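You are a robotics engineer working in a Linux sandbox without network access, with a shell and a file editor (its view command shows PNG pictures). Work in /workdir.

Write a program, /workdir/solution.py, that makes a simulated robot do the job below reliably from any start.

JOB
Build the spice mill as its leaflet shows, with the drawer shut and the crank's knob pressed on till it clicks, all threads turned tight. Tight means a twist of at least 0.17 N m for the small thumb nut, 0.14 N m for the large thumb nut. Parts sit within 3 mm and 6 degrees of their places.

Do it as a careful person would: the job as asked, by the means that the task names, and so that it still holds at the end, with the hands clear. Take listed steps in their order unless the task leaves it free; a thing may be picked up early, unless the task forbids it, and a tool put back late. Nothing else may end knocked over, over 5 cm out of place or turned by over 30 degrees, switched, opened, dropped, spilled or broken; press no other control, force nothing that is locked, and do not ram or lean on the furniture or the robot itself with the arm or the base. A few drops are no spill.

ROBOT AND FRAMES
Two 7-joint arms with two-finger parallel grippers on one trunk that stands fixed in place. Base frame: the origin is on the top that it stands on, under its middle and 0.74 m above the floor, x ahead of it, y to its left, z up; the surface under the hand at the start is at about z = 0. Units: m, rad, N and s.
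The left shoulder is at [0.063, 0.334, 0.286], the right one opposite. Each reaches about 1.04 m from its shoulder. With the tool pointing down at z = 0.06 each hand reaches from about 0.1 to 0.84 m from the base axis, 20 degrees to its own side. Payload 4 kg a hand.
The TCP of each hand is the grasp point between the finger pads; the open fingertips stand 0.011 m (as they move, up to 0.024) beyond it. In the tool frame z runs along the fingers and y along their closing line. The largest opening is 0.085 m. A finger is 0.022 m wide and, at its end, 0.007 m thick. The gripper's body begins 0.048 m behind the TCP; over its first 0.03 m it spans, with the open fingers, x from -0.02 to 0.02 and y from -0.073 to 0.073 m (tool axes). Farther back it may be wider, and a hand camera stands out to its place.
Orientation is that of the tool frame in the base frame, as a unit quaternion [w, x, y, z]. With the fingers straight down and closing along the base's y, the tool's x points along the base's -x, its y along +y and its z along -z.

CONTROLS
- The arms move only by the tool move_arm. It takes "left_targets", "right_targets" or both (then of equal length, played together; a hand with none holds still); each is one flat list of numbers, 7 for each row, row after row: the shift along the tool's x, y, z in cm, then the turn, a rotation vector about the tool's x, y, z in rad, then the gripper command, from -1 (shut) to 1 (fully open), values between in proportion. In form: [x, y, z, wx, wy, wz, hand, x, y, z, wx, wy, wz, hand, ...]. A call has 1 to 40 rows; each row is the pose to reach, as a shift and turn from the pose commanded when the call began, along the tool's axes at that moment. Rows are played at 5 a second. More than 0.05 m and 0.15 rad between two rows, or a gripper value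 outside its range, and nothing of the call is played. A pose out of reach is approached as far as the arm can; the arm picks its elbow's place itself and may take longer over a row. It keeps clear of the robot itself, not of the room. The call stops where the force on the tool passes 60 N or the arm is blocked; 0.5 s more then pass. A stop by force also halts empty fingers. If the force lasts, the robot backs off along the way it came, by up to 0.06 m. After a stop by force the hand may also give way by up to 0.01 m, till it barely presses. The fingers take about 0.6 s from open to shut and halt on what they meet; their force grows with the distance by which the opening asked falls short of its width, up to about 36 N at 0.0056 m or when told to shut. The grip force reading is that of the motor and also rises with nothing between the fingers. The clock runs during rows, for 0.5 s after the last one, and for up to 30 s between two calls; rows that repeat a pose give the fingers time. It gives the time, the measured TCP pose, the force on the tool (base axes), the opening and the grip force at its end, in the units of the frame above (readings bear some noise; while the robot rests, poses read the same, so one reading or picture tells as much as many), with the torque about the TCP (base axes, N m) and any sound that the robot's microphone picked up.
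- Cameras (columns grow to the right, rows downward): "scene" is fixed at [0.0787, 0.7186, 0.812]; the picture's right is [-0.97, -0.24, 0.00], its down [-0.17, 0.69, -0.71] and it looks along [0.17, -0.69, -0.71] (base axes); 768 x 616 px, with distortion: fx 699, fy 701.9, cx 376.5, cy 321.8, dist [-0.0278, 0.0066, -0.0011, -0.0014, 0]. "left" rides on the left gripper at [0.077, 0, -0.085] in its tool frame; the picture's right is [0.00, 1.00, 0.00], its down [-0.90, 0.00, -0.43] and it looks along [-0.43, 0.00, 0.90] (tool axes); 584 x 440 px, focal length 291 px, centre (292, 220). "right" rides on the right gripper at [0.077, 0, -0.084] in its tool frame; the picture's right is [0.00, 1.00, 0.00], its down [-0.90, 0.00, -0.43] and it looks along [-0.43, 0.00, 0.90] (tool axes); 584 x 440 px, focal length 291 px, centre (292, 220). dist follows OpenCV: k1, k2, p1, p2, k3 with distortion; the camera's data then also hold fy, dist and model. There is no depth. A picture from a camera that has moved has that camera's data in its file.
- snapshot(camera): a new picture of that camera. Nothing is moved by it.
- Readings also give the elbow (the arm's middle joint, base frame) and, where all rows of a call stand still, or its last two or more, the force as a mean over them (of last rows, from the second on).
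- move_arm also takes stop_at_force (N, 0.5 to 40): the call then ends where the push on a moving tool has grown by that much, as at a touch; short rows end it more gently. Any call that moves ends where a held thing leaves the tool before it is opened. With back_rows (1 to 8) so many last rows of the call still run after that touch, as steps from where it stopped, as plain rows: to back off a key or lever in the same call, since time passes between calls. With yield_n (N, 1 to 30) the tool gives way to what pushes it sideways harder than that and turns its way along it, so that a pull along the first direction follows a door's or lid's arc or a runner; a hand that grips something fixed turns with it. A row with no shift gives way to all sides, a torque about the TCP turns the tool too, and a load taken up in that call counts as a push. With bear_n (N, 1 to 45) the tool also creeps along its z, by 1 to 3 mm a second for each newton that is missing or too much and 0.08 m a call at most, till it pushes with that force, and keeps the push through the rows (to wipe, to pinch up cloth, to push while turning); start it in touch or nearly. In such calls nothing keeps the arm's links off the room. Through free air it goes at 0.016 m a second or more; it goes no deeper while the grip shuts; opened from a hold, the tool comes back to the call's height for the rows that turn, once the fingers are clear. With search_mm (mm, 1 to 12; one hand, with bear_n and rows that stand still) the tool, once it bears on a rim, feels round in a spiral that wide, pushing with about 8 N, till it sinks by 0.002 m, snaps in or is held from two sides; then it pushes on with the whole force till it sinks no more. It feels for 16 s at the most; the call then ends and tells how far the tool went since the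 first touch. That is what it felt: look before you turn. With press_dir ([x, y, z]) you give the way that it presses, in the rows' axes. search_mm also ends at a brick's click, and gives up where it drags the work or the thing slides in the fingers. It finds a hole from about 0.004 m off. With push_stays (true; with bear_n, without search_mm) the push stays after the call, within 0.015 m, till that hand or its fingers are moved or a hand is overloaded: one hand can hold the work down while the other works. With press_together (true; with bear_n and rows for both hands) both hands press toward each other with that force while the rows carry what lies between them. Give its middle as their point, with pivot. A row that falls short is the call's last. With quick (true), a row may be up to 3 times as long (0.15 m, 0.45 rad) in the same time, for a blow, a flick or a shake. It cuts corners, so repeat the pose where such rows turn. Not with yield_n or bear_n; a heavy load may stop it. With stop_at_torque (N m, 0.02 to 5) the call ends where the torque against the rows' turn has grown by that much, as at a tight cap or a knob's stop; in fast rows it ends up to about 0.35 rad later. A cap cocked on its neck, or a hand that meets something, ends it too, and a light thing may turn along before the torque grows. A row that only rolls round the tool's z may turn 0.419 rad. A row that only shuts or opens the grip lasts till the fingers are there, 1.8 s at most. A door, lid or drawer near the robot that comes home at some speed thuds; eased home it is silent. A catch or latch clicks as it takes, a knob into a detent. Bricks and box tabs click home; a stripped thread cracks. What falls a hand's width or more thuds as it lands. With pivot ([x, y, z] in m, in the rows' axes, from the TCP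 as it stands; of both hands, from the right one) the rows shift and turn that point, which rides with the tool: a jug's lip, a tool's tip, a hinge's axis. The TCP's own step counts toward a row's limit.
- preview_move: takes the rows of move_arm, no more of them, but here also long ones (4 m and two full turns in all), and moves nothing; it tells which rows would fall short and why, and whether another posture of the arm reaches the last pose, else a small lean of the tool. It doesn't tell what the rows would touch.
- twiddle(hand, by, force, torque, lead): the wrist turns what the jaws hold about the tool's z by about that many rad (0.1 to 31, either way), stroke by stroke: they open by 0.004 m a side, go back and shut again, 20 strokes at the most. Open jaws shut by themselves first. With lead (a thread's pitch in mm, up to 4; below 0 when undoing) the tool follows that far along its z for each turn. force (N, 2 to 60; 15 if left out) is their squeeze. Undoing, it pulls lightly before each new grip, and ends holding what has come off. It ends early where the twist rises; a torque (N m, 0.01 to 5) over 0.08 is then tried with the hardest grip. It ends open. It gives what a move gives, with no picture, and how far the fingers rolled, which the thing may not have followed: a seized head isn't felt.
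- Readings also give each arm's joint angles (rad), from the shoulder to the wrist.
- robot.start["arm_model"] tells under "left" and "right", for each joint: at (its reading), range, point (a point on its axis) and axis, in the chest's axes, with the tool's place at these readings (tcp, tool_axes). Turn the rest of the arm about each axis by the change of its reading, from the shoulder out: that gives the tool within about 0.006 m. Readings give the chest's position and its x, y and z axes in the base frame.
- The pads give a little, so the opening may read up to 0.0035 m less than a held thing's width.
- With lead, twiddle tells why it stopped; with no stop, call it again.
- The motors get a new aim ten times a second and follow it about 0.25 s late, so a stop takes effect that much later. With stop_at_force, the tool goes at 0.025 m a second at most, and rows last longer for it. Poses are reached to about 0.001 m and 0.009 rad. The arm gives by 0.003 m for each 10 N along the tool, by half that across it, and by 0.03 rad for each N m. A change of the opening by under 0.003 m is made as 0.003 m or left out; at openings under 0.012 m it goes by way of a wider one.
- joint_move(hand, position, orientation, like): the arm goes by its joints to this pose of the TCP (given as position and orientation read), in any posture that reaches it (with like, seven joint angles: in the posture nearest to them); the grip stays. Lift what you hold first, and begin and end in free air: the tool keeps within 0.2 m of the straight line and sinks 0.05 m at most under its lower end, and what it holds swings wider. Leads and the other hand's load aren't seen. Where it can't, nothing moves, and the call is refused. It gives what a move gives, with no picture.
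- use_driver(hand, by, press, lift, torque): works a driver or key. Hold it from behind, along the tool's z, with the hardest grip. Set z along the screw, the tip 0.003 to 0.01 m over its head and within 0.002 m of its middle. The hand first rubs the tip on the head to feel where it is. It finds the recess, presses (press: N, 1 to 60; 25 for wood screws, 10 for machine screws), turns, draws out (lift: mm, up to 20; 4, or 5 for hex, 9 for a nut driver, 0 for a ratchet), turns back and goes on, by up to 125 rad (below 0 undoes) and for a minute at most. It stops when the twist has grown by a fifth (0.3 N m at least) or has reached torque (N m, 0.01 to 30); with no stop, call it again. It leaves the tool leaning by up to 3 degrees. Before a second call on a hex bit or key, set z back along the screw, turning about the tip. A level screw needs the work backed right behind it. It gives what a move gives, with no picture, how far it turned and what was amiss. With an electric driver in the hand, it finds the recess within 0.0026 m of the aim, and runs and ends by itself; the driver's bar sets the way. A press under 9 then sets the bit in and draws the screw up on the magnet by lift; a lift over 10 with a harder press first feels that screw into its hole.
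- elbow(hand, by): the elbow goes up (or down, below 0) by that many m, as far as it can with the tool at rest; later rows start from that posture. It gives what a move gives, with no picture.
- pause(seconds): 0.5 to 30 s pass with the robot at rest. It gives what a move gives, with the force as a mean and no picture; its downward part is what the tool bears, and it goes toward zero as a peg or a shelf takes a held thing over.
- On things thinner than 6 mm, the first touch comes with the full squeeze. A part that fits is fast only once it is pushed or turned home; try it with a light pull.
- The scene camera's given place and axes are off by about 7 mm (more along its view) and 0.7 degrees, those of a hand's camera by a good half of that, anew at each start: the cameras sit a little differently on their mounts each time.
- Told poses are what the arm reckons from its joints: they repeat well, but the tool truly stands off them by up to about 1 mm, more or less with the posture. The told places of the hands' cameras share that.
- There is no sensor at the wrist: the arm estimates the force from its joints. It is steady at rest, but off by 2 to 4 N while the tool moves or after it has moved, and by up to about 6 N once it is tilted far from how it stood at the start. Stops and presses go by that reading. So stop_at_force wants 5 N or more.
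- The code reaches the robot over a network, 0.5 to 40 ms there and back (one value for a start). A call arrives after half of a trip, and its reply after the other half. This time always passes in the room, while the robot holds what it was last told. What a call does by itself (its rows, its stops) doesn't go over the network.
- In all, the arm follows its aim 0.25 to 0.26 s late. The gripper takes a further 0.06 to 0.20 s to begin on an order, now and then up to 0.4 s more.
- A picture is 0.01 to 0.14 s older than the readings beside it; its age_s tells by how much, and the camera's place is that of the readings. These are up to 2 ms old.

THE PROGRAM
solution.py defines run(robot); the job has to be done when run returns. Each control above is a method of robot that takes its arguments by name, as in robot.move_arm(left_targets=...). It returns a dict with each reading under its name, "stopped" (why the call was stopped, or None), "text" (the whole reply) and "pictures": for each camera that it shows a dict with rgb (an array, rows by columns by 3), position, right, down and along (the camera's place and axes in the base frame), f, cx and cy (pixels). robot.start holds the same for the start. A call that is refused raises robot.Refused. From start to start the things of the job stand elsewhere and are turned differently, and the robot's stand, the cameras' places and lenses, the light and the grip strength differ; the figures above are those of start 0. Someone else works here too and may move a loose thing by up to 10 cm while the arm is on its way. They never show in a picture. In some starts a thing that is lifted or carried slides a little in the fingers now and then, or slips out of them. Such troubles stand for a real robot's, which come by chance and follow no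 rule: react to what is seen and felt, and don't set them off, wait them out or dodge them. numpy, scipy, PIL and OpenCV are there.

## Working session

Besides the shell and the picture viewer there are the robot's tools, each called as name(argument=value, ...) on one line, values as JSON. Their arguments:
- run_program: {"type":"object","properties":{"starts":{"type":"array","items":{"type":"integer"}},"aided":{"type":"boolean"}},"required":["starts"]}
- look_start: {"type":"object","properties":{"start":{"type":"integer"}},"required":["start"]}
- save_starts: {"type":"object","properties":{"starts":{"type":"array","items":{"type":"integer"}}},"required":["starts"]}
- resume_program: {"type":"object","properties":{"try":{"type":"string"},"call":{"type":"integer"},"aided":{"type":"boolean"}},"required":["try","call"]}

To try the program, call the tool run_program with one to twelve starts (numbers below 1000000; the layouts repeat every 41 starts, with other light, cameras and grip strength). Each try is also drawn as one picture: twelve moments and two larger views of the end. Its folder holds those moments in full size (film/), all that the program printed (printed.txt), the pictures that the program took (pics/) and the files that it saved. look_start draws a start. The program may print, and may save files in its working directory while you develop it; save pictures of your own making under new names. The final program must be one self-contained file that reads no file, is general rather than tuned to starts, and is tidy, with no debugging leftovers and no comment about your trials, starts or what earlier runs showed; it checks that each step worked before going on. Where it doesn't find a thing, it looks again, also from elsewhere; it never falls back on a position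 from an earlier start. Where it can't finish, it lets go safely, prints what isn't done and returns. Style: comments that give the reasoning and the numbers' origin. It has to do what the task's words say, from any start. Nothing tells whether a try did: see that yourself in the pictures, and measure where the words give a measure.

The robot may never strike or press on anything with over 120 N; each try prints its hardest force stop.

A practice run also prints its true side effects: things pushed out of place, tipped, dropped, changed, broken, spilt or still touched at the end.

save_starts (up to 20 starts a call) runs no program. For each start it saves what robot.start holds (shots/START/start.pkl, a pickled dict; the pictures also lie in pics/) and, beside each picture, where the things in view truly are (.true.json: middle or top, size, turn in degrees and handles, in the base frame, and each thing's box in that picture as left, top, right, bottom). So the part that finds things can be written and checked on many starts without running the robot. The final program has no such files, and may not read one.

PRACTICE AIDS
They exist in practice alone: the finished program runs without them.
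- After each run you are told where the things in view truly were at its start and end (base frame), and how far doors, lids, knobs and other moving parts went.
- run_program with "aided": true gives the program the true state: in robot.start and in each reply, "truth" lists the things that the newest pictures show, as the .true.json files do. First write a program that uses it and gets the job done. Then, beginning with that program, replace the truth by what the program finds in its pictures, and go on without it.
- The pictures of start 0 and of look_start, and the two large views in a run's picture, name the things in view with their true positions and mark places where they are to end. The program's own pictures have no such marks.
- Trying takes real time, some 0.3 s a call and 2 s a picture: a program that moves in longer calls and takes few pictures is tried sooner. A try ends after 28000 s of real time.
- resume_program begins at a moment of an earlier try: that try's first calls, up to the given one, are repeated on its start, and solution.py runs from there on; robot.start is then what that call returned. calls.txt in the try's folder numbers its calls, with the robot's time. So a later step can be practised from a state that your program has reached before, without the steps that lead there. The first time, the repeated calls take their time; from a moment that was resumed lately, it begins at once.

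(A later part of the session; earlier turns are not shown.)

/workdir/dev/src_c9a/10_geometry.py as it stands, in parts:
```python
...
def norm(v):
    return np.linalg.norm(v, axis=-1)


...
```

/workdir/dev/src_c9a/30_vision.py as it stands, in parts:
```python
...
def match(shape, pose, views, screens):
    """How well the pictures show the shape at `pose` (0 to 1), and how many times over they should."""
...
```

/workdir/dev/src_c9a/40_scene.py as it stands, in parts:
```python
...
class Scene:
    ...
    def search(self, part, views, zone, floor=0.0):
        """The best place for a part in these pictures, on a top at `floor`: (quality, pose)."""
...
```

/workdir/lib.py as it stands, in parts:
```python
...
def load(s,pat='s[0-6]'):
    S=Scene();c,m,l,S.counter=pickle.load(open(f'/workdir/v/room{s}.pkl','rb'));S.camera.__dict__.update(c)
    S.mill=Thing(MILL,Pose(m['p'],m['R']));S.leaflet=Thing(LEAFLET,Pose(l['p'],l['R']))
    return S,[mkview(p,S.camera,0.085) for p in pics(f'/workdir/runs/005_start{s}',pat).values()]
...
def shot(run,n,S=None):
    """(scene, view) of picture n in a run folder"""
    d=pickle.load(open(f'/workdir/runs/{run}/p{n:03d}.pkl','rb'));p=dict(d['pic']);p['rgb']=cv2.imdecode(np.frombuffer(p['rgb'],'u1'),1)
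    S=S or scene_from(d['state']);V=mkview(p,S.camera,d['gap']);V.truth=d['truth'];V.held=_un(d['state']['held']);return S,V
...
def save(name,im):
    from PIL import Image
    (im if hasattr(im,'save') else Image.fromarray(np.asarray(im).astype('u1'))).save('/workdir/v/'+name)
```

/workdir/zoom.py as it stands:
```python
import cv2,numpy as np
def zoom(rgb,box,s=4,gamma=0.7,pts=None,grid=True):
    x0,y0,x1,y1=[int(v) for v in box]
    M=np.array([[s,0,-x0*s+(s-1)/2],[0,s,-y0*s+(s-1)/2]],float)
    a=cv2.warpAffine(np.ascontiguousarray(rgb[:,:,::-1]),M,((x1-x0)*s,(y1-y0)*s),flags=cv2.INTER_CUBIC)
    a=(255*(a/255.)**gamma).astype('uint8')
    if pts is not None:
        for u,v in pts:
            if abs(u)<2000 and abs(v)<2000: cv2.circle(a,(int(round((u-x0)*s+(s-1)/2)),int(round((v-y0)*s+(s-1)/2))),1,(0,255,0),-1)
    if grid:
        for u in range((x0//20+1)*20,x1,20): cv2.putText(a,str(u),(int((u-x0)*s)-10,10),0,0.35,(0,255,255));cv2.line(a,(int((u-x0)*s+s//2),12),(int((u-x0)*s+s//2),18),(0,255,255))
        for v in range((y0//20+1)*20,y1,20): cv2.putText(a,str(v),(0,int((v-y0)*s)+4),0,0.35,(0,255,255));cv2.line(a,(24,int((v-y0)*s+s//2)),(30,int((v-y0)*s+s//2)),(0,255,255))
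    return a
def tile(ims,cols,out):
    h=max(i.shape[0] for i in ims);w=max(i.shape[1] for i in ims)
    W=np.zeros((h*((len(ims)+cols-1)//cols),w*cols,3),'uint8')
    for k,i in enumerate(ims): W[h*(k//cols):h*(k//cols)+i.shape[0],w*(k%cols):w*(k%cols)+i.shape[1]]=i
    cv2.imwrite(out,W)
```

```bash
cd /workdir && grep -E "MISHAP|HUNT" runs/029_start{19,8,9,10,13}/log.txt | cut -c1-200; echo; sed -n '/==== 14 place/,/==== 15 place/p' runs/029_start8/log.txt | cut -c1-230
```

```text
runs/029_start19/log.txt:MISHAP Slip: stopped in row 9 (right hand): the held thing left the tool; the commanded pose is now the measured one
runs/029_start19/log.txt:HUNT lower burr [441.3, -108.0, 262.9] yaw 0.033 up [-0.0, 0.003, 1.0]
runs/029_start19/log.txt:MISHAP Slip: stopped in row 6 (right hand): the held thing left the tool; the commanded pose is now the measured one
runs/029_start19/log.txt:HUNT burr ring [466.3, -326.8, 219.4] yaw -0.484 up [0.012, -0.007, 1.0]
runs/029_start19/log.txt:MISHAP Slip: stopped in row 4 (right hand): the held thing left the tool; the commanded pose is now the measured one
runs/029_start19/log.txt:HUNT burr ring [415.1, -318.1, 137.8] yaw 0.033 up [-0.002, -0.007, 1.0]
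runs/029_start8/log.txt:MISHAP Slip: stopped in row 2 (right hand): the held thing left the tool; the commanded pose is now the measured one
runs/029_start8/log.txt:HUNT copper bush [171.7, -245.4, 20.2] yaw -0.005 up [-0.0, -0.001, 1.0]
runs/029_start8/log.txt:MISHAP Slip: stopped in row 1 (right hand): the held thing left the tool; the commanded pose is now the measured one
runs/029_start8/log.txt:HUNT small thumb nut [375.5, 246.5, 47.0] yaw -0.118 up [0.0, -0.0, 1.0]
runs/029_start8/log.txt:MISHAP Slip: stopped in row 13 (right hand): the held thing left the tool; the commanded pose is now the measured one
runs/029_start8/log.txt:HUNT collar [405.6, -163.6, 264.1] yaw 0.012 up [-0.005, 0.001, 1.0]
runs/029_start8/log.txt:MISHAP Mishap: the jaws did not close on the part as they should
runs/029_start8/log.txt:HUNT collar [426.4, -473.3, 13.0] yaw 0.846 up [0.663, 0.749, 0.0]
runs/029_start9/log.txt:HUNT knob [395.8, -193.9, 175.8] yaw -1.009 up [0.001, 0.002, 1.0]
runs/029_start10/log.txt:MISHAP Mishap: the jaws did not close on the part as they should
runs/029_start10/log.txt:HUNT lower burr [191.4, -307.0, 0.0] yaw 0.007 up [0.0, 0.0, 1.0]
runs/029_start10/log.txt:MISHAP Slip: stopped in row 1 (right hand): the held thing left the tool; the commanded pose is now the measured one
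runs/029_start10/log.txt:HUNT pillar [245.8, -714.5, 37.5] yaw -0.037 up [-0.003, 0.001, 1.0]
runs/029_start10/log.txt:HUNT pillar [395.6, -329.5, 66.1] yaw -0.001 up [-0.002, -0.003, 1.0]
runs/029_start10/log.txt:MISHAP Slip: stopped in row 2 (right hand): the held thing left the tool; the commanded pose is now the measured one
runs/029_start10/log.txt:HUNT collar [85.5, -710.2, 20.3] yaw -0.003 up [0.0, 0.0, 1.0]
runs/029_start13/log.txt:MISHAP Slip: stopped in row 1 (right hand): the held thing left the tool; the commanded pose is now the measured one
runs/029_start13/log.txt:HUNT drawer [61.4, 150.8, 23.6] yaw 1.079 up [-0.003, -0.003, 1.0]
runs/029_start13/log.txt:MISHAP Slip: stopped in row 5 (right hand): the held thing left the tool; the commanded pose is now the measured one
runs/029_start13/log.txt:HUNT knob [429.9, 26.2, 185.9] yaw -2.218 up [-0.603, -0.798, -0.004]

==== 14 place collar call 339 t 1092
MOVE collar seat cost 0.38 hold 26.0 from [453.5, -414.2, 25.5] yaw -1.309 lean 0.000 to [394.4, -108.0, 208.5] yaw -1.367 lean 0.000
  340 t1094.8 joint_move {'hand': 'right', 'like': [-0.1, 0.22, 0.0, 1.66, -0.0, 1.26, 1.93]} [449.8, -369.0, 290.0] yaw -1.307 lean 0.003 F[-0.6, 0.4, 0.9] g39.7 q[-0.1, 0.2, -0.0, 1.7, 0.0, 1.3, 1.9]  
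  341 t1097.1 move_arm  [453.4, -414.7, 85.3] yaw -1.314 lean 0.003 n9 err [-0.1, -0.5, -0.2] 0.006 F[-2.2, -1.7, 0.5] g39.7 q[-0.2, 0.5, -0.0, 2.0, 0.0, 0.6, 2.0]  
  342 PIC
refit collar q 0.69 moved [0.0, 0.7, 0.0] 0.012 
  343 t1098.1 move_arm  [454.0, -413.1, 85.7] yaw -1.304 lean -0.005 n2 err [0.5, 0.4, 0.2] 0.008 F[-2.2, -1.6, 0.3] g39.7 q[-0.2, 0.5, -0.0, 2.0, 0.0, 0.6, 2.0]  
  344 t1101.6 move_arm {'stop_at_force': 10} [454.1, -413.3, 25.7] yaw -1.304 lean -0.005 n15 err [0.6, 0.2, 0.2] 0.008 F[-0.9, -2.1, 1.8] g39.7 q[-0.2, 0.7, 0.0, 2.0, 0.0, 0.5, 2.0]  
  345 t1102.5 move_arm  [454.1, -413.3, 25.7] yaw -1.305 lean -0.005 n1 err [0.6, 0.2, 0.2] 0.007 F[-0.7, -2.3, 2.0] g25.3 q[-0.2, 0.7, 0.0, 2.0, 0.0, 0.5, 2.0]  
  346 t1103.4 move_arm  [453.6, -413.2, 45.9] yaw -1.305 lean -0.005 n2 err [0.1, 0.3, 0.4] 0.007 F[-1.5, -1.9, -1.0] g25.3 q[-0.2, 0.6, 0.0, 2.0, 0.0, 0.5, 2.0]  
  347 t1106.4 move_arm  [405.6, -163.5, 289.8] yaw -1.351 lean -0.007 n16 err [11.2, -55.5, -0.2] 0.018 F[0.0, -1.8, 0.4] g0.0 q[0.3, 0.2, -0.2, 1.7, 0.1, 1.3, 1.3] thud stopped in row 13 (right hand): the held thing left the tool
MISHAP Slip: stopped in row 13 (right hand): the held thing left the tool; the commanded pose is now the measured one
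  348 t1107.5 move_arm  [405.5, -163.3, 289.7] yaw -1.351 lean -0.004 n1 err [-0.1, 0.2, -0.1] 0.003 F[-0.2, -1.8, 0.7] g38.1 q[0.3, 0.2, -0.2, 1.7, 0.1, 1.3, 1.3]  
HUNT collar [405.6, -163.6, 264.1] yaw 0.012 up [-0.005, 0.001, 1.0]
  349 t1108.6 move_arm  [405.5, -163.3, 289.6] yaw -1.351 lean -0.004 n1 err [-0.1, 0.2, -0.2] 0.003 F[-0.1, -1.7, 0.6] g85.1 q[0.3, 0.2, -0.2, 1.7, 0.1, 1.3, 1.3]  
  350 t1110.2 joint_move {'hand': 'right', 'like': [0.64, 0.26, 0.0, 1.58, -0.0, 1.3, 1.15]} [388.0, -84.6, 300.3] yaw -1.351 lean 0.003 F[-0.3, -2.0, 1.1] g85.1 q[0.6, 0.3, -0.0, 1.6, 0.0, 1.3, 1.2]  
  351 PIC
  352 t1110.9 move_arm  [388.5, -85.4, 300.3] yaw -1.351 lean 0.003 n1 err [0.5, -0.8, 0.0] 0.000 F[-0.5, -2.3, 1.0] g85.1 q[0.6, 0.3, -0.0, 1.6, 0.0, 1.3, 1.2]  
  353 t1115.4 joint_move {'hand': 'right', 'like': [0.41, 0.38, 0.0, 1.41, -0.0, 1.35, -0.19]} [483.7, -146.0, 299.7] yaw -2.919 lean 0.000 F[-1.0, -0.6, 1.3] g85.1 q[0.4, 0.4, 0.0, 1.4, -0.0, 1.4, -0.2]  
  354 PIC
search collar floor 0.000 q 0.33 [463.2, -170.1, 13.0] yaw 2.983 up [-0.987, 0.158, 0.0] 
search collar floor 0.066 q 0.48 [340.9, -75.0, 79.0] yaw 0.000 up [1.0, 0.0, 0.0] 
search collar floor 0.111 q 0.46 [343.6, -63.8, 123.8] yaw -0.010 up [1.0, -0.01, 0.0] 
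search collar floor 0.152 q 0.46 [346.2, -53.6, 165.0] yaw 0.002 up [1.0, 0.002, 0.0] 
along_seat collar q 0.21 off [-0.1, -0.1, -3.2] yaw -0.000 
  355 t1119.0 move_arm  [483.7, -145.9, 299.8] yaw -2.919 lean 0.000 n1 err [0.0, 0.1, 0.1] 0.000 F[-0.9, -1.0, 1.4] g85.1 q[0.4, 0.4, 0.0, 1.4, -0.0, 1.4, -0.2]  
  356 t1123.7 joint_move {'hand': 'right', 'like': [0.24, 0.17, 0.0, 1.69, -0.0, 1.28, -1.59]} [423.4, -242.2, 300.1] yaw 1.795 lean -0.002 F[0.1, -1.0, 0.2] g85.1 q[0.3, 0.2, 0.1, 1.7, -0.0, 1.3, -1.6]  
  357 PIC
search collar floor 0.000 q 0.38 [462.0, -171.6, 13.0] yaw 2.943 up [-0.98, 0.198, 0.0] 
search collar floor 0.066 q 0.48 [341.0, -75.0, 79.0] yaw -0.001 up [1.0, -0.001, 0.0] 
search collar floor 0.111 q 0.33 [344.1, -70.3, 123.8] yaw 0.063 up [0.998, 0.063, 0.0] 
search collar floor 0.152 q 0.23 [346.2, -53.6, 165.0] yaw 0.003 up [1.0, 0.003, 0.0] 
along_seat collar q 0.26 off [0.3, -0.5, -0.5] yaw 0.000 
  358 t1129.0 move_arm  [423.5, -242.1, 300.0] yaw 1.795 lean -0.002 n1 err [0.1, 0.1, -0.1] 0.000 F[0.2, -1.0, 0.3] g85.1 q[0.3, 0.2, 0.1, 1.7, -0.0, 1.3, -1.6]  
  359 t1141.7 joint_move {'hand': 'right', 'like': [0.84, 0.82, 0.0, 0.63, -0.0, 1.69, 2.6]} [472.7, 133.4, 299.5] yaw 0.297 lean 0.000 F[-0.3, -1.9, 0.6] g85.1 q[0.8, 0.8, -0.0, 0.6, 0.0, 1.7, 2.6]  
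  360 PIC
  361 t1142.5 move_arm  [472.7, 133.3, 299.7] yaw 0.297 lean 0.000 n1 err [0.0, -0.1, 0.2] 0.000 F[-0.1, -2.0, 0.6] g85.1 q[0.8, 0.8, -0.0, 0.6, 0.0, 1.7, 2.6]  
  362 t1145.0 joint_move {'hand': 'right', 'like': [0.48, 0.43, 0.0, 1.33, -0.0, 1.38, 2.81]} [489.9, -108.8, 300.4] yaw 0.150 lean -0.002 F[0.3, -0.3, 0.3] g85.1 q[0.5, 0.4, -0.0, 1.3, 0.0, 1.4, 2.8]  
  363 PIC
  364 t1145.7 move_arm  [489.9, -108.3, 299.9] yaw 0.152 lean 0.000 n1 err [0.0, 0.5, -0.5] 0.003 F[0.6, -0.3, 0.4] g85.1 q[0.5, 0.4, -0.0, 1.3, 0.0, 1.4, 2.8]  
  365 t1162.6 joint_move {'hand': 'right', 'like': [0.0, 0.26, 0.0, 1.58, -0.0, 1.3, -2.85]} [470.5, -327.7, 300.3] yaw 0.303 lean 0.000 F[0.3, -1.6, 0.9] g85.1 q[0.0, 0.3, 0.0, 1.6, -0.0, 1.3, -2.8]  
  366 PIC
  367 t1163.4 move_arm  [470.5, -327.7, 300.3] yaw 0.303 lean 0.000 n1 err [0.0, 0.0, 0.0] 0.000 F[0.2, -1.6, 0.9] g85.1 q[0.0, 0.3, 0.0, 1.6, -0.0, 1.3, -2.8]  
  368 t1173.5 joint_move {'hand': 'right', 'like': [-0.15, -0.25, 0.0, 2.09, -0.0, 1.3, 0.45]} [258.1, -359.1, 299.8] yaw -2.839 lean 0.000 F[-0.1, -1.1, 1.8] g85.1 q[-0.1, -0.2, 0.0, 2.1, 0.0, 1.3, 0.4]  
  369 PIC
  370 t1174.3 move_arm  [258.2, -359.1, 299.9] yaw -2.839 lean 0.000 n1 err [0.1, 0.0, 0.1] 0.000 F[0.2, -0.9, 1.7] g85.1 q[-0.1, -0.2, 0.0, 2.1, 0.0, 1.3, 0.4]  
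  371 t1177.9 joint_move {'hand': 'right', 'like': [0.86, -0.02, 0.0, 1.9, -0.0, 1.26, -0.56]} [249.9, -107.8, 299.7] yaw -2.839 lean -0.000 F[0.1, -2.2, 1.3] g85.1 q[0.7, -0.0, -0.2, 1.9, 0.0, 1.3, -0.6]  
  372 PIC
  373 t1178.6 move_arm  [250.0, -108.1, 299.9] yaw -2.839 lean -0.000 n1 err [0.1, -0.3, 0.2] 0.000 F[0.3, -2.3, 1.7] g85.1 q[0.7, -0.0, -0.2, 1.9, 0.0, 1.3, -0.6]  
  374 t1181.2 joint_move {'hand': 'right', 'like': [1.22, 0.53, 0.0, 1.17, -0.0, 1.44, -0.92]} [239.7, 162.9, 300.1] yaw -2.843 lean 0.002 F[-1.1, -2.5, -0.2] g85.1 q[1.2, 0.5, -0.0, 1.2, 0.0, 1.4, -0.9]  
  375 PIC
search collar floor 0.000 q 0.48 [425.8, -476.1, 13.0] yaw 0.806 up [0.693, 0.721, 0.0] (5.5s)
search collar floor 0.066 q 0.27 [436.6, -111.9, 79.0] yaw 0.021 up [1.0, 0.021, 0.0] 
search collar floor 0.111 q 0.22 [431.4, -78.1, 123.8] yaw 0.024 up [1.0, 0.024, 0.0] 
search collar floor 0.152 q 0.17 [433.1, -151.1, 165.0] yaw 0.012 up [1.0, 0.012, 0.0] 
along_seat collar q 0.30 off [0.3, 0.0, -3.0] yaw 0.000 
MOVE collar ASIDE cost 4.75 hold 26.1 from [431.8, -455.0, 28.4] yaw -1.746 lean -0.450 to [257.6, 150.2, 28.4] yaw -1.746 lean -0.450
  376 t1206.9 joint_move {'hand': 'right', 'like': [-0.1, 0.18, 0.0, 1.71, -0.0, 1.25, 1.5]} [432.0, -368.8, 290.4] yaw -1.748 lean 0.002 F[0.0, -0.2, 0.0] g85.1 q[-0.1, 0.2, 0.0, 1.7, -0.0, 1.2, 1.5]  
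  377 t1210.0 move_arm  [430.9, -454.6, 88.1] yaw -1.744 lean -0.455 n13 err [-0.9, 0.4, -0.3] 0.006 F[0.4, -2.4, 1.2] g32.0 q[0.1, 0.6, 0.1, 2.0, 0.6, 0.7, 0.9]  
  378 PIC
refit collar q 0.57 moved [0.6, 2.8, 0.0] 0.04 
  379 t1211.0 move_arm  [431.7, -452.3, 88.7] yaw -1.705 lean -0.446 n2 err [0.1, -0.3, 0.3] 0.006 F[1.4, -3.4, 0.1] g32.0 q[0.1, 0.6, 0.1, 2.0, 0.6, 0.7, 0.9]  
  380 t1214.6 move_arm {'stop_at_force': 10} [431.1, -452.1, 28.2] yaw -1.706 lean -0.449 n15 err [-0.5, -0.1, -0.2] 0.007 F[-0.3, -1.6, 2.1] g32.0 q[0.1, 0.7, 0.1, 2.1, 0.7, 0.6, 0.8]  
  381 t1215.7 move_arm  [431.1, -452.1, 28.2] yaw -1.706 lean -0.449 n1 err [-0.5, -0.1, -0.2] 0.007 F[-0.2, -1.9, 2.0] g0.0 q[0.1, 0.7, 0.1, 2.1, 0.7, 0.6, 0.8] thud 
MISHAP Mishap: the jaws did not close on the part as they should
  382 t1216.8 move_arm  [431.1, -452.1, 28.1] yaw -1.706 lean -0.449 n1 err [-0.5, -0.1, -0.3] 0.007 F[-0.2, -1.8, 1.8] g32.0 q[0.1, 0.7, 0.1, 2.1, 0.7, 0.6, 0.8]  
  383 t1219.9 move_arm  [430.1, -369.2, 290.8] yaw -1.705 lean 0.000 n13 err [-1.0, -0.6, 0.8] 0.003 F[-0.8, -1.8, 1.2] g32.0 q[-0.1, 0.2, -0.0, 1.7, 0.0, 1.2, 1.5]  
MOVE collar ASIDE cost 4.70 hold 27.1 from [436.8, -449.2, 34.7] yaw 1.221 lean 0.650 to [276.6, 135.9, 34.7] yaw 0.174 lean 0.650
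  384 t1235.4 joint_move {'hand': 'right', 'like': [-0.1, 0.19, 0.0, 1.7, -0.0, 1.25, -1.82]} [436.9, -368.6, 289.8] yaw 1.223 lean 0.004 F[-0.4, -1.9, 0.5] g32.0 q[-0.1, 0.2, -0.0, 1.7, 0.0, 1.2, -1.8]  
  385 t1238.7 move_arm  [437.0, -448.3, 94.6] yaw 1.221 lean 0.644 n14 err [0.2, 0.9, -0.1] 0.007 F[0.0, -1.9, 0.5] g32.0 q[0.2, 0.7, 0.1, 1.9, 0.6, 1.0, -2.5]  
  386 PIC
refit collar q 0.10 moved [6.3, -7.2, 0.0] 0.03 
  387 t1241.9 move_arm  [436.4, -367.9, 290.0] yaw 1.221 lean 0.003 n13 err [-0.6, 0.7, 0.0] 0.003 F[0.1, -2.7, -0.1] g32.0 q[-0.1, 0.2, 0.0, 1.7, 0.0, 1.3, -1.8]  
HUNT collar [426.4, -473.3, 13.0] yaw 0.846 up [0.663, 0.749, 0.0]
  388 t1243.2 move_arm  [436.7, -367.5, 289.8] yaw 1.223 lean 0.003 n1 err [-0.3, 1.1, -0.2] 0.003 F[0.1, -2.5, -0.1] g85.1 q[-0.1, 0.2, 0.0, 1.7, 0.0, 1.2, -1.8]  
  389 t1244.2 joint_move {'hand': 'right', 'like': [-0.08, 0.1, 0.0, 1.77, -0.0, 1.26, -1.84]} [401.2, -358.0, 300.1] yaw 1.223 lean 0.003 F[0.1, -1.8, 0.8] g85.1 q[-0.1, 0.1, 0.0, 1.8, 0.0, 1.3, -1.8]  
  390 PIC
  391 t1244.9 move_arm  [402.0, -358.2, 300.0] yaw 1.223 lean 0.003 n1 err [0.8, -0.2, -0.1] 0.000 F[0.2, -1.7, 0.8] g85.1 q[-0.1, 0.1, 0.0, 1.8, 0.0, 1.3, -1.8]  
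  392 t1250.1 joint_move {'hand': 'right', 'like': [-0.07, 0.31, 0.0, 1.51, -0.0, 1.32, -0.28]} [489.9, -358.9, 300.0] yaw 2.794 lean -0.004 F[-1.1, -1.6, 0.7] g85.1 q[-0.1, 0.3, -0.0, 1.5, 0.0, 1.3, -0.3]  
  393 PIC
search collar floor 0.000 q 0.40 [364.3, -465.8, 13.0] yaw -1.602 up [-0.031, -1.0, 0.0] 
search collar floor 0.066 q 0.46 [350.8, -124.3, 79.0] yaw 3.112 up [-1.0, 0.03, 0.0] 
search collar floor 0.111 q 0.53 [347.2, -167.0, 123.8] yaw 0.008 up [1.0, 0.008, 0.0] 
search collar floor 0.152 q 0.43 [419.8, -216.2, 165.0] yaw 0.005 up [1.0, 0.005, 0.0] 
along_seat collar q 0.23 off [0.1, 0.1, 0.4] yaw 0.000 
  394 t1253.1 move_arm  [489.7, -358.6, 299.9] yaw 2.792 lean -0.004 n1 err [-0.2, 0.3, -0.1] 0.002 F[-1.1, -1.7, 0.9] g85.1 q[-0.1, 0.3, -0.0, 1.5, 0.0, 1.3, -0.3]  
  395 t1258.3 joint_move {'hand': 'right', 'like': [-0.07, 0.23, 0.0, 1.62, -0.0, 1.29, 1.29]} [456.4, -358.5, 300.0] yaw -1.922 lean 0.002 F[0.1, -1.5, 0.5] g85.1 q[-0.1, 0.2, -0.0, 1.6, 0.0, 1.3, 1.3]  
  396 PIC
search collar floor 0.000 q 0.30 [286.4, -457.5, 13.0] yaw -1.322 up [0.247, -0.969, 0.0] 
search collar floor 0.066 q 0.46 [350.8, -124.3, 79.0] yaw 3.112 up [-1.0, 0.03, 0.0] 
search collar floor 0.111 q 0.53 [347.2, -167.0, 123.8] yaw 0.007 up [1.0, 0.007, 0.0] 
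search collar floor 0.152 q 0.40 [351.6, -166.3, 165.0] yaw 0.053 up [0.999, 0.053, 0.0] 
along_seat collar q 0.23 off [0.1, 0.1, 0.4] yaw 0.000 
  397 t1262.0 move_arm  [456.3, -358.5, 300.0] yaw -1.922 lean 0.002 n1 err [-0.1, 0.0, 0.0] 0.000 F[0.0, -1.6, 0.5] g85.1 q[-0.1, 0.2, -0.0, 1.6, 0.0, 1.3, 1.3]  
  398 t1266.5 joint_move {'hand': 'right', 'like': [0.84, 0.82, 0.0, 0.63, -0.0, 1.69, 2.6]} [472.2, 133.6, 299.7] yaw 0.297 lean 0.001 F[1.1, -3.4, 0.8] g85.1 q[0.8, 0.8, -0.0, 0.6, 0.0, 1.7, 2.6]  
  399 PIC
  400 t1267.2 move_arm  [472.4, 133.3, 300.0] yaw 0.295 lean 0.003 n1 err [0.2, -0.3, 0.3] 0.003 F[1.3, -3.5, 0.8] g85.1 q[0.8, 0.8, -0.0, 0.6, 0.0, 1.7, 2.6]  
  401 t1269.7 joint_move {'hand': 'right', 'like': [0.48, 0.43, 0.0, 1.33, -0.0, 1.38, 2.81]} [490.2, -108.9, 300.3] yaw 0.148 lean -0.004 F[-1.0, -0.3, 0.7] g85.1 q[0.5, 0.4, -0.0, 1.3, 0.0, 1.4, 2.8]  
  402 PIC
  403 t1270.5 move_arm  [490.3, -108.4, 300.0] yaw 0.148 lean -0.002 n1 err [0.1, 0.5, -0.3] 0.003 F[-1.1, -0.6, 0.5] g85.1 q[0.5, 0.4, -0.0, 1.3, 0.0, 1.4, 2.8]  
  404 t1287.4 joint_move {'hand': 'right', 'like': [0.0, 0.26, 0.0, 1.58, -0.0, 1.3, -2.85]} [470.2, -327.9, 299.7] yaw 0.301 lean 0.001 F[-0.6, -1.5, 0.0] g85.1 q[0.1, 0.3, 0.1, 1.6, -0.0, 1.3, -2.8]  
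  405 PIC
  406 t1288.1 move_arm  [470.2, -327.9, 299.7] yaw 0.301 lean 0.001 n1 err [0.0, 0.0, 0.0] 0.000 F[-0.7, -1.8, 0.1] g85.1 q[0.1, 0.3, 0.1, 1.6, -0.0, 1.3, -2.8]  
  407 t1298.3 joint_move {'hand': 'right', 'like': [-0.15, -0.25, 0.0, 2.09, -0.0, 1.3, 0.45]} [258.0, -359.2, 299.7] yaw -2.841 lean 0.004 F[0.2, -2.3, 1.0] g85.1 q[-0.1, -0.2, 0.0, 2.1, 0.0, 1.3, 0.4]  
  408 PIC
  409 t1299.0 move_arm  [258.0, -359.2, 299.7] yaw -2.841 lean 0.004 n1 err [0.0, 0.0, 0.0] 0.002 F[0.1, -2.2, 1.2] g85.1 q[-0.1, -0.2, 0.0, 2.1, 0.0, 1.3, 0.4]  
  410 t1302.6 joint_move {'hand': 'right', 'like': [0.86, -0.02, 0.0, 1.9, -0.0, 1.26, -0.56]} [250.0, -107.1, 300.5] yaw -2.841 lean 0.001 F[-0.1, -2.7, 0.0] g85.1 q[0.7, -0.0, -0.1, 1.9, 0.0, 1.3, -0.6]  
  411 PIC
  412 t1303.4 move_arm  [250.2, -107.6, 300.5] yaw -2.841 lean 0.002 n1 err [0.2, -0.5, 0.0] 0.002 F[-0.1, -2.7, 0.0] g85.1 q[0.7, -0.0, -0.1, 1.9, 0.0, 1.3, -0.6]  
  413 t1305.9 joint_move {'hand': 'right', 'like': [1.22, 0.53, 0.0, 1.17, -0.0, 1.44, -0.92]} [240.3, 162.4, 299.3] yaw -2.843 lean -0.006 F[0.3, -2.6, 0.2] g85.1 q[1.2, 0.5, -0.0, 1.2, 0.0, 1.4, -0.9]  
  414 PIC
search collar floor 0.000 q 0.52 [-23.7, 443.4, 13.0] yaw 0.893 up [0.627, 0.779, 0.0] (5.0s)
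search collar floor 0.066 q 0.30 [437.2, -132.1, 79.0] yaw 0.072 up [0.997, 0.072, 0.0] 
search collar floor 0.111 q 0.23 [439.2, -129.4, 123.8] yaw -2.756 up [-0.927, -0.376, 0.0] 
search collar floor 0.152 q 0.25 [410.4, -194.4, 165.0] yaw 2.984 up [-0.988, 0.157, 0.0] 
along_seat collar q 0.42 off [0.7, -0.5, 0.6] yaw 0.000 
  415 t1318.7 move_arm  [279.7, 162.0, 290.9] yaw -2.841 lean 0.005 n4 err [-0.3, -0.4, 0.9] 0.007 F[-0.8, -2.5, 1.3] g85.1 q[1.1, 0.6, -0.0, 1.1, 0.0, 1.4, -0.9]  
==== 15 place large thumb nut call 415 t 1319
```

```bash
cd /workdir && sed -n 60,90p lib.py; cat > t46.py <<'E'
exec(open('lib.py').read())
ims=[]
for n in (369,378,386,390):
    S,V=shot('runs/029_start8',n)[:2]
    ims.append(V.rgb)
from PIL import Image
Image.fromarray(np.vstack([np.hstack(ims[:2]),np.hstack(ims[2:])])).save('v/a.png')
for n in (354,357,366,369,378,386):
    d=pickle.load(open(f'runs/029_start8/p{n}.pkl','rb'))
    print(n,[(t['centre'],t.get('size')) for t in (d['truth'] if isinstance(d['truth'],list) else d['truth']['things']) if 'collar' in t['name']])
E
python t46.py
```

```text
    """(scene, view) of picture n in a run folder"""
    d=pickle.load(open(f'/workdir/runs/{run}/p{n:03d}.pkl','rb'));p=dict(d['pic']);p['rgb']=cv2.imdecode(np.frombuffer(p['rgb'],'u1'),1)
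    S=S or scene_from(d['state']);V=mkview(p,S.camera,d['gap']);V.truth=d['truth'];V.held=_un(d['state']['held']);return S,V
def part_of(S,name,i=0): return [p for p in S.parts if p.kind.name.startswith(name)][i]
def save(name,im):
    from PIL import Image
    (im if hasattr(im,'save') else Image.fromarray(np.asarray(im).astype('u1'))).save('/workdir/v/'+name)Traceback (most recent call last):
  File "/workdir/t46.py", line 4, in <module>
    S,V=shot('runs/029_start8',n)[:2]
        ~~~~^^^^^^^^^^^^^^^^^^^^^
  File "<string>", line 61, in shot
FileNotFoundError: [Errno 2] No such file or directory: '/workdir/runs/runs/029_start8/p369.pkl'
```

```bash
cd /workdir && sed -i "s#shot('runs/029_start8'#shot('029_start8'#" t46.py && python t46.py
```

```text
354 [([0.428, -0.478, 0.008], [0.026, 0.026, 0.008])]
357 [([0.428, -0.478, 0.008], [0.026, 0.026, 0.008])]
366 [([0.428, -0.478, 0.008], [0.026, 0.026, 0.008])]
369 [([0.428, -0.478, 0.008], [0.026, 0.026, 0.008])]
378 [([0.428, -0.478, 0.008], [0.026, 0.026, 0.008])]
386 [([-1.275, 0.846, -0.727], [0.026, 0.026, 0.008])]
```

View /workdir/v/a.png

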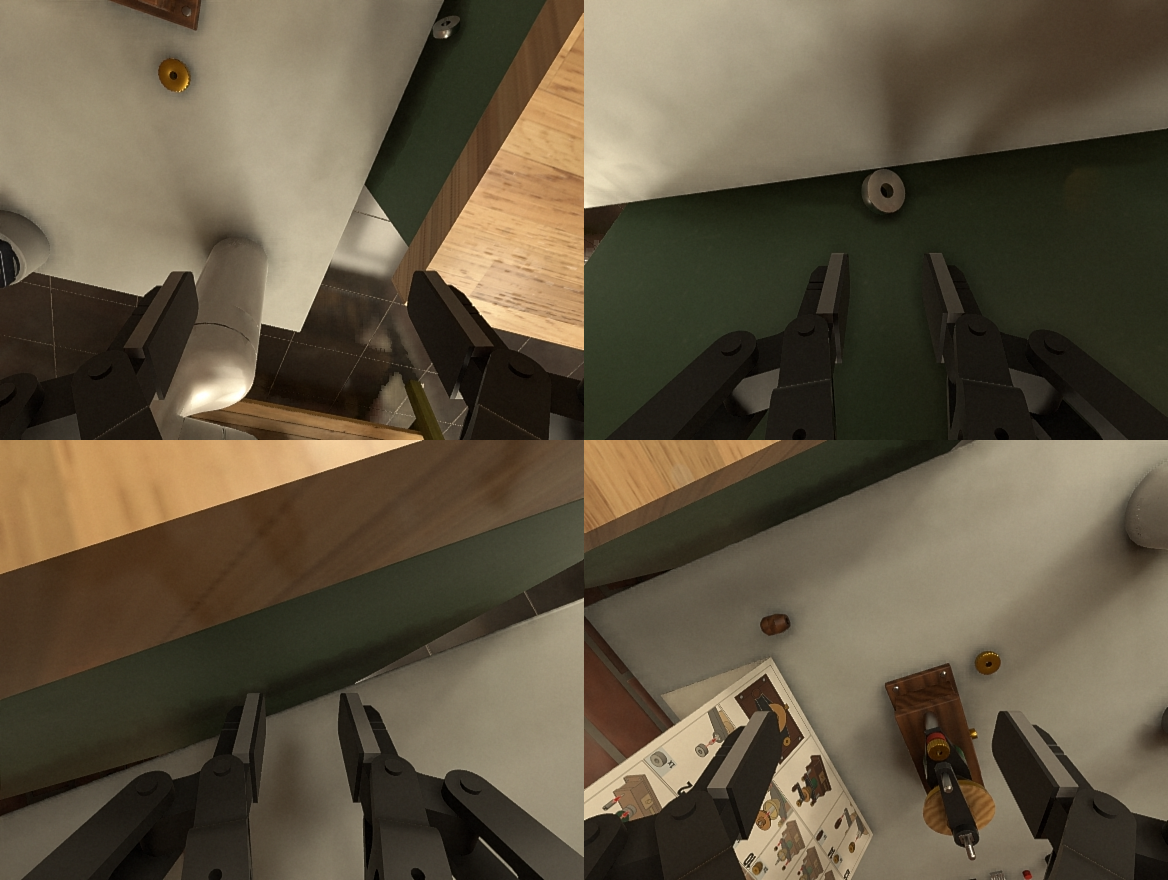

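```bash
cd /workdir && cat > t47.py <<'E'
import glob,re,pickle,numpy as np,sys
NM={'drawer':'mill drawer','burr ring':'green burr ring','washer':'red fibre washer','lid':'hopper lid','collar':'steel collar','knob':'crank knob'}
nm=0;ns=0
for d in sorted(sum([glob.glob(f'runs/{r}_start*') for r in sys.argv[1:]],[])):
    try: L=open(d+'/log.txt').read().split('\n')
    except: continue
    nm+=sum(l.startswith('MOVE') for l in L)
    for i,l in enumerate(L):
        if l.startswith('MISHAP Slip'):
            ns+=1
            mv=next(x for x in L[i::-1] if x.startswith('MOVE'));name=re.match(r'MOVE (.*?) (seat|ASIDE)',mv)[1]
            fr=np.array(eval(re.search(r'from (\[.*?\])',mv)[1]));to=np.array(eval(re.search(r'to (\[.*?\])',mv)[1]))
            at=np.array(eval(re.search(r'(\[[-\d., ]*\]) yaw',L[i-1])[1]));row=re.search(r'row (\d+)',l);n=re.search(r' n(\d+)',L[i-1])
            pic=next((int(x.split()[0]) for x in L[i:] if x.endswith('PIC')),None);res=''
            prev=next((int(x.split()[0]) for x in L[i::-1] if x.endswith('PIC')),None)
            def tr(k):
                t=pickle.load(open(f'{d}/p{k:03d}.pkl','rb'))['truth'] or []
                t=t if isinstance(t,list) else t['things']
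                return [x for x in t if x['name']==NM.get(name,name)]
            if pic:
                c=tr(pic)
                res=' '.join(f"{np.round(np.array(x['centre'])*1e3).astype(int).tolist()} d={np.linalg.norm(np.array(x['centre'][:2])*1e3-at[:2]):.0f}" for x in c)
            print(d[5:],name,'row',row and row[1],'/',n and n[1],'z',int(at[2]),'from pick',int(np.linalg.norm((at-fr)[:2])),'to goal',int(np.linalg.norm((at-to)[:2])),'thud' in L[i-1],'->',res)
print(ns,'slips in',nm,'moves')
E
python t47.py 01{4,5,6,7,8,9} 02{0,1,2,3,4,5,6,7,8,9}
```

```text
019_start5 small thumb nut row 2 / 2 z 171 from pick 0 to goal 0 False -> 
019_start5 small thumb nut row 2 / 2 z 170 from pick 0 to goal 0 False -> 
019_start5 small thumb nut row 2 / 2 z 170 from pick 0 to goal 0 False -> 
019_start5 small thumb nut row 2 / 9 z 221 from pick 1 to goal 1 False -> 
019_start5 small thumb nut row 2 / 2 z 170 from pick 0 to goal 0 False -> 
019_start5 small thumb nut row 1 / 9 z 171 from pick 0 to goal 0 False -> 
019_start5 small thumb nut row 2 / 2 z 170 from pick 0 to goal 0 False -> 
019_start5 small thumb nut row 2 / 9 z 227 from pick 0 to goal 0 False -> 
019_start5 small thumb nut row 2 / 2 z 170 from pick 1 to goal 0 False -> 
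019_start5 small thumb nut row 2 / 2 z 170 from pick 0 to goal 0 False -> 
019_start5 small thumb nut row 2 / 9 z 218 from pick 0 to goal 0 False -> 
019_start7 small thumb nut row 2 / 2 z 169 from pick 0 to goal 0 False -> 
019_start7 small thumb nut row 2 / 2 z 170 from pick 0 to goal 0 False -> 
019_start7 small thumb nut row 2 / 2 z 170 from pick 0 to goal 0 False -> 
019_start7 small thumb nut row 2 / 2 z 170 from pick 0 to goal 0 False -> 
019_start7 small thumb nut row 2 / 2 z 169 from pick 0 to goal 0 False -> 
019_start7 small thumb nut row 2 / 2 z 169 from pick 0 to goal 0 False -> 
019_start7 small thumb nut row 2 / 2 z 171 from pick 0 to goal 0 False -> 
019_start7 small thumb nut row 2 / 2 z 170 from pick 0 to goal 0 False -> 
019_start7 small thumb nut row 2 / 2 z 170 from pick 0 to goal 0 False -> 
019_start7 small thumb nut row 2 / 2 z 170 from pick 1 to goal 1 False -> 
019_start7 small thumb nut row 2 / 2 z 169 from pick 0 to goal 0 False -> 
022_start16 pillar row 5 / 19 z 207 from pick 0 to goal 292 False -> 
022_start17 small thumb nut row 5 / 17 z 218 from pick 0 to goal 288 True -> 
022_start7 burr ring row 1 / 18 z 68 from pick 1 to goal 366 False -> 
022_start7 hopper row 3 / 15 z 246 from pick 269 to goal 9 False -> 
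022_start7 small thumb nut row 13 / 15 z 289 from pick 186 to goal 16 True -> 
027_start19 knob row 2 / 2 z 58 from pick 9 to goal 68 False -> 
029_start10 pillar row 1 / 15 z 79 from pick 1 to goal 273 False -> [265, -630, 18] d=87 [245, -713, 18] d=2
029_start10 collar row 2 / 2 z 45 from pick 0 to goal 433 False -> [86, -709, 4] d=2
029_start13 drawer row 1 / 16 z 80 from pick 1 to goal 248 False -> [62, 150, 19] d=27
029_start13 knob row 5 / 16 z 206 from pick 0 to goal 244 False -> 
029_start19 lower burr row 9 / 12 z 289 from pick 59 to goal 46 True -> [488, -109, 7] d=44
029_start19 burr ring row 6 / 15 z 258 from pick 7 to goal 231 True -> [415, -317, 18] d=52
029_start19 burr ring row 4 / 15 z 177 from pick 0 to goal 211 False -> [414, -313, 18] d=4
029_start8 copper bush row 2 / 2 z 47 from pick 0 to goal 261 False -> [170, -245, 5] d=12
029_start8 small thumb nut row 1 / 16 z 74 from pick 1 to goal 277 False -> [382, 249, 7] d=7 [395, -185, 125] d=432
029_start8 collar row 13 / 16 z 289 from pick 255 to goal 56 True -> [428, -478, 8] d=315
38 slips in 505 moves
```

```bash
cd /workdir && grep -B8 -A22 "^HUNT knob" runs/029_start9/log.txt | cut -c1-200 | grep -v "joint_move\|n1 err"; echo ======; grep -B14 -A22 "^HUNT pillar .395" runs/029_start10/log.txt | cut -c1-200| grep -v "joint_move\|n1 err"; echo =====; grep -B10 -A24 "MISHAP Mishap: the jaws" runs/029_start10/log.txt | cut -c1-200| grep -v "joint_move"
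```

```text
  411 t1473.9 move_arm  [389.6, -183.2, 208.6] yaw -1.011 lean -0.657 n2 err [0.9, 0.1, -0.9] 0.003 F[-1.5, -1.7, 0.0] g25.6 q[0.9, 0.4, -0.0, 2.0, 0.7, 1.2, 0.8]  
let_go [0.9, -88.0, 175.8] yaw -1.010 up [0.001, 0.002, 1.0]
  413 t1475.7 move_arm  [389.4, -183.4, 229.6] yaw -1.010 lean -0.656 n2 err [0.7, -0.1, 0.1] 0.002 F[-0.5, -0.3, -1.0] g37.6 q[0.9, 0.4, -0.0, 1.9, 0.7, 1.2, 0.8]  
  414 t1476.6 move_arm  [388.5, -183.1, 259.5] yaw -1.010 lean -0.656 n2 err [-0.2, 0.2, 0.0] 0.002 F[-1.3, 1.2, -0.2] g37.6 q[0.9, 0.3, -0.0, 1.9, 0.6, 1.3, 0.9]  
  415 PIC
along_seat knob q 0.11 off [-0.5, -0.2, -1.8] yaw -0.000 
  416 t1478.9 move_arm  [389.1, -183.1, 289.7] yaw -1.009 lean 0.004 n9 err [0.6, 0.0, -0.3] 0.004 F[-0.4, -0.2, -1.1] g37.6 q[0.4, 0.2, 0.0, 1.8, -0.0, 1.2, 1.7]  
HUNT knob [395.8, -193.9, 175.8] yaw -1.009 up [0.001, 0.002, 1.0]
  419 PIC
  422 PIC
search knob floor 0.000 q 0.28 [457.3, -338.7, 12.8] yaw -0.030 up [1.0, -0.03, 0.0] 
search knob floor 0.066 q 0.38 [339.9, -178.6, 78.8] yaw -0.044 up [0.999, -0.044, 0.0] 
search knob floor 0.111 q 0.27 [336.5, -159.6, 123.6] yaw -0.022 up [1.0, -0.022, 0.0] 
search knob floor 0.152 q 0.37 [404.3, -210.4, 152.0] yaw 0.003 up [0.0, 0.0, 1.0] 
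along_seat knob q 0.58 off [-0.8, -0.8, 1.5] yaw -0.000 
==== 16 secure knob call 422 t 1487
  423 t1491.4 move_arm  [449.9, -151.3, 290.7] yaw -2.580 lean 0.001 n4 err [-0.1, -0.1, 0.7] 0.003 F[0.0, -1.5, -1.0] g84.8 q[0.5, 0.3, 0.0, 1.5, -0.0, 1.3, 0.1]  
  425 t1501.2 move_arm  [398.4, -190.6, 277.0] yaw 1.047 lean 0.006 n5 err [-0.1, 0.2, -0.0] 0.006 F[-1.3, -1.6, 0.9] g0.0 q[0.4, 0.2, 0.1, 1.8, -0.0, 1.2, -2.5]  
  426 t1504.3 move_arm {'stop_at_force': 6} [398.2, -191.0, 231.1] yaw 1.047 lean 0.004 n13 err [-0.3, -0.2, 3.1] 0.004 F[-1.4, -1.3, 6.1] g0.0 q[0.4, 0.2, 0.1, 1.9, -0.0, 1.1, -2.5]  
  427 t1506.4 move_arm {'bear_n': 20, 'press_dir': [-0.0, -0.0, 1.0]} [399.0, -191.0, 228.1] yaw 1.049 lean 0.005 n8 err [0.8, 0.0, -3.0] 0.005 F[-2.2, -4.3, 19.3] g0.0 q[0.4, 0.2, 0.1, 1.9, -0.0, 1.0
  428 t1507.5 move_arm  [397.8, -191.0, 250.4] yaw 1.047 lean 0.004 n3 err [-1.2, -0.0, -7.7] 0.005 F[-1.4, -1.0, -0.9] g0.0 q[0.4, 0.2, 0.1, 1.8, -0.0, 1.1, -2.5]  
  429 t1508.9 move_arm  [397.7, -191.3, 289.1] yaw 1.047 lean -0.003 n4 err [-0.1, -0.3, -0.9] 0.003 F[0.3, -0.6, 0.6] g0.0 q[0.4, 0.2, 0.1, 1.7, -0.0, 1.2, -2.5]  
END 1508.9
======
  164 t405.1 move_arm  [264.1, -630.6, 61.5] yaw 0.786 lean -0.001 n2 err [-0.2, 0.5, 0.1] 0.002 F[-1.8, 0.4, -0.1] g17.8 q[-0.9, 0.5, 0.1, 2.1, -0.1, 0.5, -1.3]  
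  165 t409.2 move_arm  [394.3, -328.3, 290.5] yaw 0.758 lean 0.003 n18 err [-0.4, 0.8, -0.9] 0.003 F[-1.0, 0.3, 0.2] g17.8 q[-0.3, 0.1, -0.3, 1.8, 0.0, 1.2, -2.4]  
  166 t410.6 move_arm  [394.7, -329.9, 182.8] yaw 0.756 lean -0.006 n4 err [-0.2, -1.0, -0.1] 0.006 F[-0.1, 0.9, 0.3] g17.8 q[-0.3, 0.2, -0.3, 2.0, 0.1, 0.9, -2.5]  
  167 PIC
take_aim shift [0, 0, 0] slid [0.3, -0.4, 0.1] turn [-0.003, -0.004, -0.0] 
  168 t418.0 move_arm {'stop_at_force': 7} [395.4, -329.3, 107.4] yaw 0.756 lean -0.002 n34 err [0.8, -0.6, 0.3] 0.003 F[-0.7, 0.9, 1.4] g17.8 q[-0.2, 0.4, -0.3, 2.1, 0.2, 0.6, -2.6]  
let_go [0.9, 77.5, 66.1] yaw -0.000 up [-0.002, -0.003, 1.0]
  170 t419.9 move_arm  [395.1, -329.4, 127.5] yaw 0.756 lean -0.004 n2 err [0.5, -0.7, 0.4] 0.005 F[0.1, 0.8, -1.1] g29.6 q[-0.3, 0.4, -0.3, 2.1, 0.2, 0.7, -2.6]  
  171 t420.8 move_arm  [394.6, -328.8, 157.1] yaw 0.756 lean 0.007 n2 err [0.0, -0.1, -0.0] 0.007 F[-1.9, 1.4, 0.1] g29.6 q[-0.3, 0.3, -0.3, 2.1, 0.1, 0.8, -2.5]  
  172 PIC
along_seat pillar q 0.26 off [0.4, -0.3, 0.3] yaw 0.000 
  173 t422.9 move_arm  [394.6, -329.5, 289.8] yaw 0.754 lean -0.004 n7 err [0.0, -0.7, -0.2] 0.007 F[-1.2, -0.4, 0.3] g29.6 q[-0.3, 0.1, -0.3, 1.8, 0.0, 1.2, -2.4]  
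HUNT pillar [395.6, -329.5, 66.1] yaw -0.001 up [-0.002, -0.003, 1.0]
  176 PIC
  179 PIC
search pillar floor 0.000 q 0.13 [458.7, -311.3, 0.0] yaw -0.007 up [0.0, 0.0, 1.0] 
search pillar floor 0.066 q 0.29 [447.1, -505.0, 75.0] yaw 1.446 up [0.124, 0.992, 0.0] 
along_seat pillar q 0.47 off [0.4, 0.2, -1.1] yaw -0.000 
  180 t436.4 move_arm  [450.5, -388.1, 289.8] yaw 2.327 lean 0.006 n4 err [0.7, -0.2, -0.2] 0.007 F[0.0, 1.4, 0.6] g84.7 q[-0.2, 0.2, -0.0, 1.7, 0.0, 1.3, -0.7]  
==== 6 place burr ring call 180 t 436
MOVE burr ring seat cost 0.69 hold 58.0 from [430.9, -618.5, 39.0] yaw 1.309 lean 0.650 to [395.9, -400.3, 105.3] yaw 1.387 lean 0.650
  182 t442.3 move_arm  [431.3, -617.9, 98.6] yaw 1.308 lean 0.648 n13 err [0.4, 0.6, -0.4] 0.006 F[-0.9, -1.2, 1.0] g69.9 q[-0.1, 0.7, 0.2, 1.9, 0.8, 0.7, -2.2]  
  183 PIC
refit burr ring q 0.83 moved [0.6, -0.9, 0.0] 0.035 
  184 t443.3 move_arm  [432.0, -619.9, 99.1] yaw 1.308 lean 0.648 n2 err [0.5, -0.5, 0.1] 0.003 F[-0.5, -1.0, 0.2] g69.9 q[-0.1, 0.7, 0.2, 1.9, 0.8, 0.7, -2.2]  
  185 t446.9 move_arm {'stop_at_force': 10} [432.2, -619.3, 39.3] yaw 1.308 lean 0.648 n15 err [0.7, 0.1, 0.3] 0.003 F[-0.8, -0.5, 2.0] g69.9 q[-0.1, 0.8, 0.3, 1.9, 0.9, 0.6, -2.3]  
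  187 t449.4 move_arm  [432.0, -619.1, 59.0] yaw 1.307 lean 0.645 n2 err [0.5, 0.3, 0.0] 0.007 F[-0.8, 0.3, -3.0] g57.3 q[-0.1, 0.8, 0.2, 1.9, 0.8, 0.7, -2.3]  
  188 t453.0 move_arm  [395.8, -399.2, 289.2] yaw 1.385 lean 0.653 n15 err [-0.1, 1.1, -0.8] 0.004 F[-2.7, -0.3, -2.0] g57.3 q[0.3, 0.3, -0.0, 1.8, 0.6, 1.4, -2.3]  
  189 t453.9 move_arm  [395.7, -400.3, 253.6] yaw 1.385 lean 0.653 n2 err [-0.4, -0.4, -0.3] 0.007 F[-1.4, 0.4, -0.1] g57.3 q[0.3, 0.3, -0.0, 1.9, 0.6, 1.3, -2.3]  
=====
==== 1 place lower burr call 52 t 156
  53 t159.7 move_arm  [306.5, -423.0, 290.4] yaw 2.845 lean -0.000 n14 err [0.8, 0.7, 0.4] 0.003 F[-1.4, 0.6, -0.2] g59.6 q[-0.3, -0.1, 0.0, 2.0, 0.0, 1.2, 0.1]  
MOVE lower burr seat cost 1.62 hold 45.0 from [198.7, -304.9, 25.5] yaw -2.880 lean -0.650 to [402.8, -404.9, 91.8] yaw -2.887 lean -0.650
  55 t164.9 move_arm  [198.2, -305.7, 85.0] yaw -2.878 lean -0.651 n14 err [-0.5, -0.8, -0.5] 0.003 F[0.8, -1.0, 0.2] g57.0 q[0.2, 0.6, -0.0, 2.2, 0.1, 0.9, -0.0]  
  56 PIC
refit lower burr q 0.75 moved [0.8, 0.1, 0.0] 0.05 
  57 t166.0 move_arm  [200.3, -304.7, 85.2] yaw -2.881 lean -0.649 n2 err [0.8, 0.1, -0.3] 0.002 F[0.6, -0.6, 0.7] g57.0 q[0.2, 0.6, -0.0, 2.2, 0.1, 0.9, -0.0]  
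  58 t169.5 move_arm {'stop_at_force': 10} [199.7, -304.8, 25.3] yaw -2.881 lean -0.649 n15 err [0.2, -0.0, -0.2] 0.002 F[-0.3, -1.6, 0.1] g57.0 q[0.2, 0.8, -0.0, 2.3, 0.1, 0.8, -0.0]  
  59 t170.8 move_arm  [199.5, -304.6, 25.4] yaw -2.881 lean -0.651 n1 err [-0.0, 0.2, -0.1] 0.002 F[-0.3, -1.5, -0.6] g0.0 q[0.2, 0.8, -0.0, 2.3, 0.1, 0.8, -0.0]  
MISHAP Mishap: the jaws did not close on the part as they should
  60 t172.0 move_arm  [199.5, -304.7, 25.5] yaw -2.881 lean -0.651 n1 err [-0.0, 0.1, -0.0] 0.002 F[-0.5, -1.0, -0.4] g57.3 q[0.2, 0.8, -0.0, 2.3, 0.1, 0.8, -0.0]  
  61 t175.3 move_arm  [279.7, -305.6, 290.0] yaw -2.879 lean 0.004 n14 err [-0.3, -0.9, 0.0] 0.005 F[-0.9, -0.1, 1.5] g57.3 q[0.1, -0.2, -0.0, 2.1, -0.0, 1.2, 0.2]  
MOVE lower burr seat cost 1.62 hold 45.0 from [193.6, -298.8, 25.5] yaw -1.833 lean -0.650 to [396.9, -398.9, 91.8] yaw -1.840 lean -0.650
  63 t182.5 move_arm  [191.9, -298.8, 86.3] yaw -1.836 lean -0.649 n14 err [-1.7, 0.0, 0.8] 0.004 F[-1.4, -0.5, 1.4] g57.7 q[0.6, 0.6, -0.3, 2.4, 0.5, 0.9, -0.1]  
  64 PIC
refit lower burr q 0.00 moved None None 
  65 t185.9 move_arm  [281.2, -298.3, 289.4] yaw -1.830 lean 0.003 n14 err [1.2, 0.5, -0.6] 0.007 F[0.4, 0.8, -0.3] g57.7 q[0.1, -0.2, -0.0, 2.1, -0.0, 1.2, 1.2]  
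HUNT lower burr [191.4, -307.0, 0.0] yaw 0.007 up [0.0, 0.0, 1.0]
  66 t186.9 move_arm  [281.3, -298.3, 289.3] yaw -1.832 lean -0.003 n1 err [1.3, 0.5, -0.7] 0.005 F[-0.7, 1.1, -0.5] g85.1 q[0.1, -0.2, -0.0, 2.1, -0.0, 1.2, 1.2]  
  68 PIC
  69 t189.6 move_arm  [229.0, -223.6, 300.1] yaw -1.832 lean -0.003 n1 err [0.2, 0.0, 0.1] 0.000 F[0.3, -0.2, 1.1] g85.1 q[0.5, -0.2, -0.0, 2.1, 0.0, 1.3, 0.8]  
  71 PIC
search lower burr floor 0.000 q 0.70 [236.1, -372.6, 0.0] yaw 0.027 up [0.0, 0.0, 1.0] 
MOVE lower burr seat cost 1.63 hold 45.0 from [233.9, -380.8, 25.5] yaw 1.309 lean -0.650 to [392.2, -415.1, 91.8] yaw 1.281 lean -0.650
  73 t201.6 move_arm  [234.1, -380.8, 85.1] yaw 1.304 lean -0.647 n13 err [0.2, -0.0, -0.4] 0.006 F[-1.4, 1.7, 2.4] g57.3 q[-0.7, 0.6, 0.5, 2.5, -0.8, 0.9, 0.1]  
  74 PIC
refit lower burr q 0.87 moved [-0.6, -1.5, 0.0] 0.014 
  75 t202.6 move_arm  [233.7, -382.8, 85.3] yaw 1.303 lean -0.645 n2 err [0.4, -0.5, -0.2] 0.008 F[-2.0, 2.2, 1.9] g57.3 q[-0.7, 0.6, 0.5, 2.5, -0.8, 0.9, 0.1]  
  76 t206.2 move_arm {'stop_at_force': 10} [233.5, -382.1, 25.3] yaw 1.305 lean -0.646 n15 err [0.2, 0.2, -0.2] 0.006 F[-1.6, 1.0, 0.3] g57.3 q[-0.8, 0.8, 0.4, 2.5, -1.0, 0.8, 0.4]  
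  77 t207.8 move_arm  [233.0, -382.6, 25.3] yaw 1.310 lean -0.654 n1 err [-0.3, -0.3, -0.2] 0.004 F[-0.9, 0.5, 0.1] g44.8 q[-0.8, 0.8, 0.4, 2.5, -1.0, 0.8, 0.4]  
```

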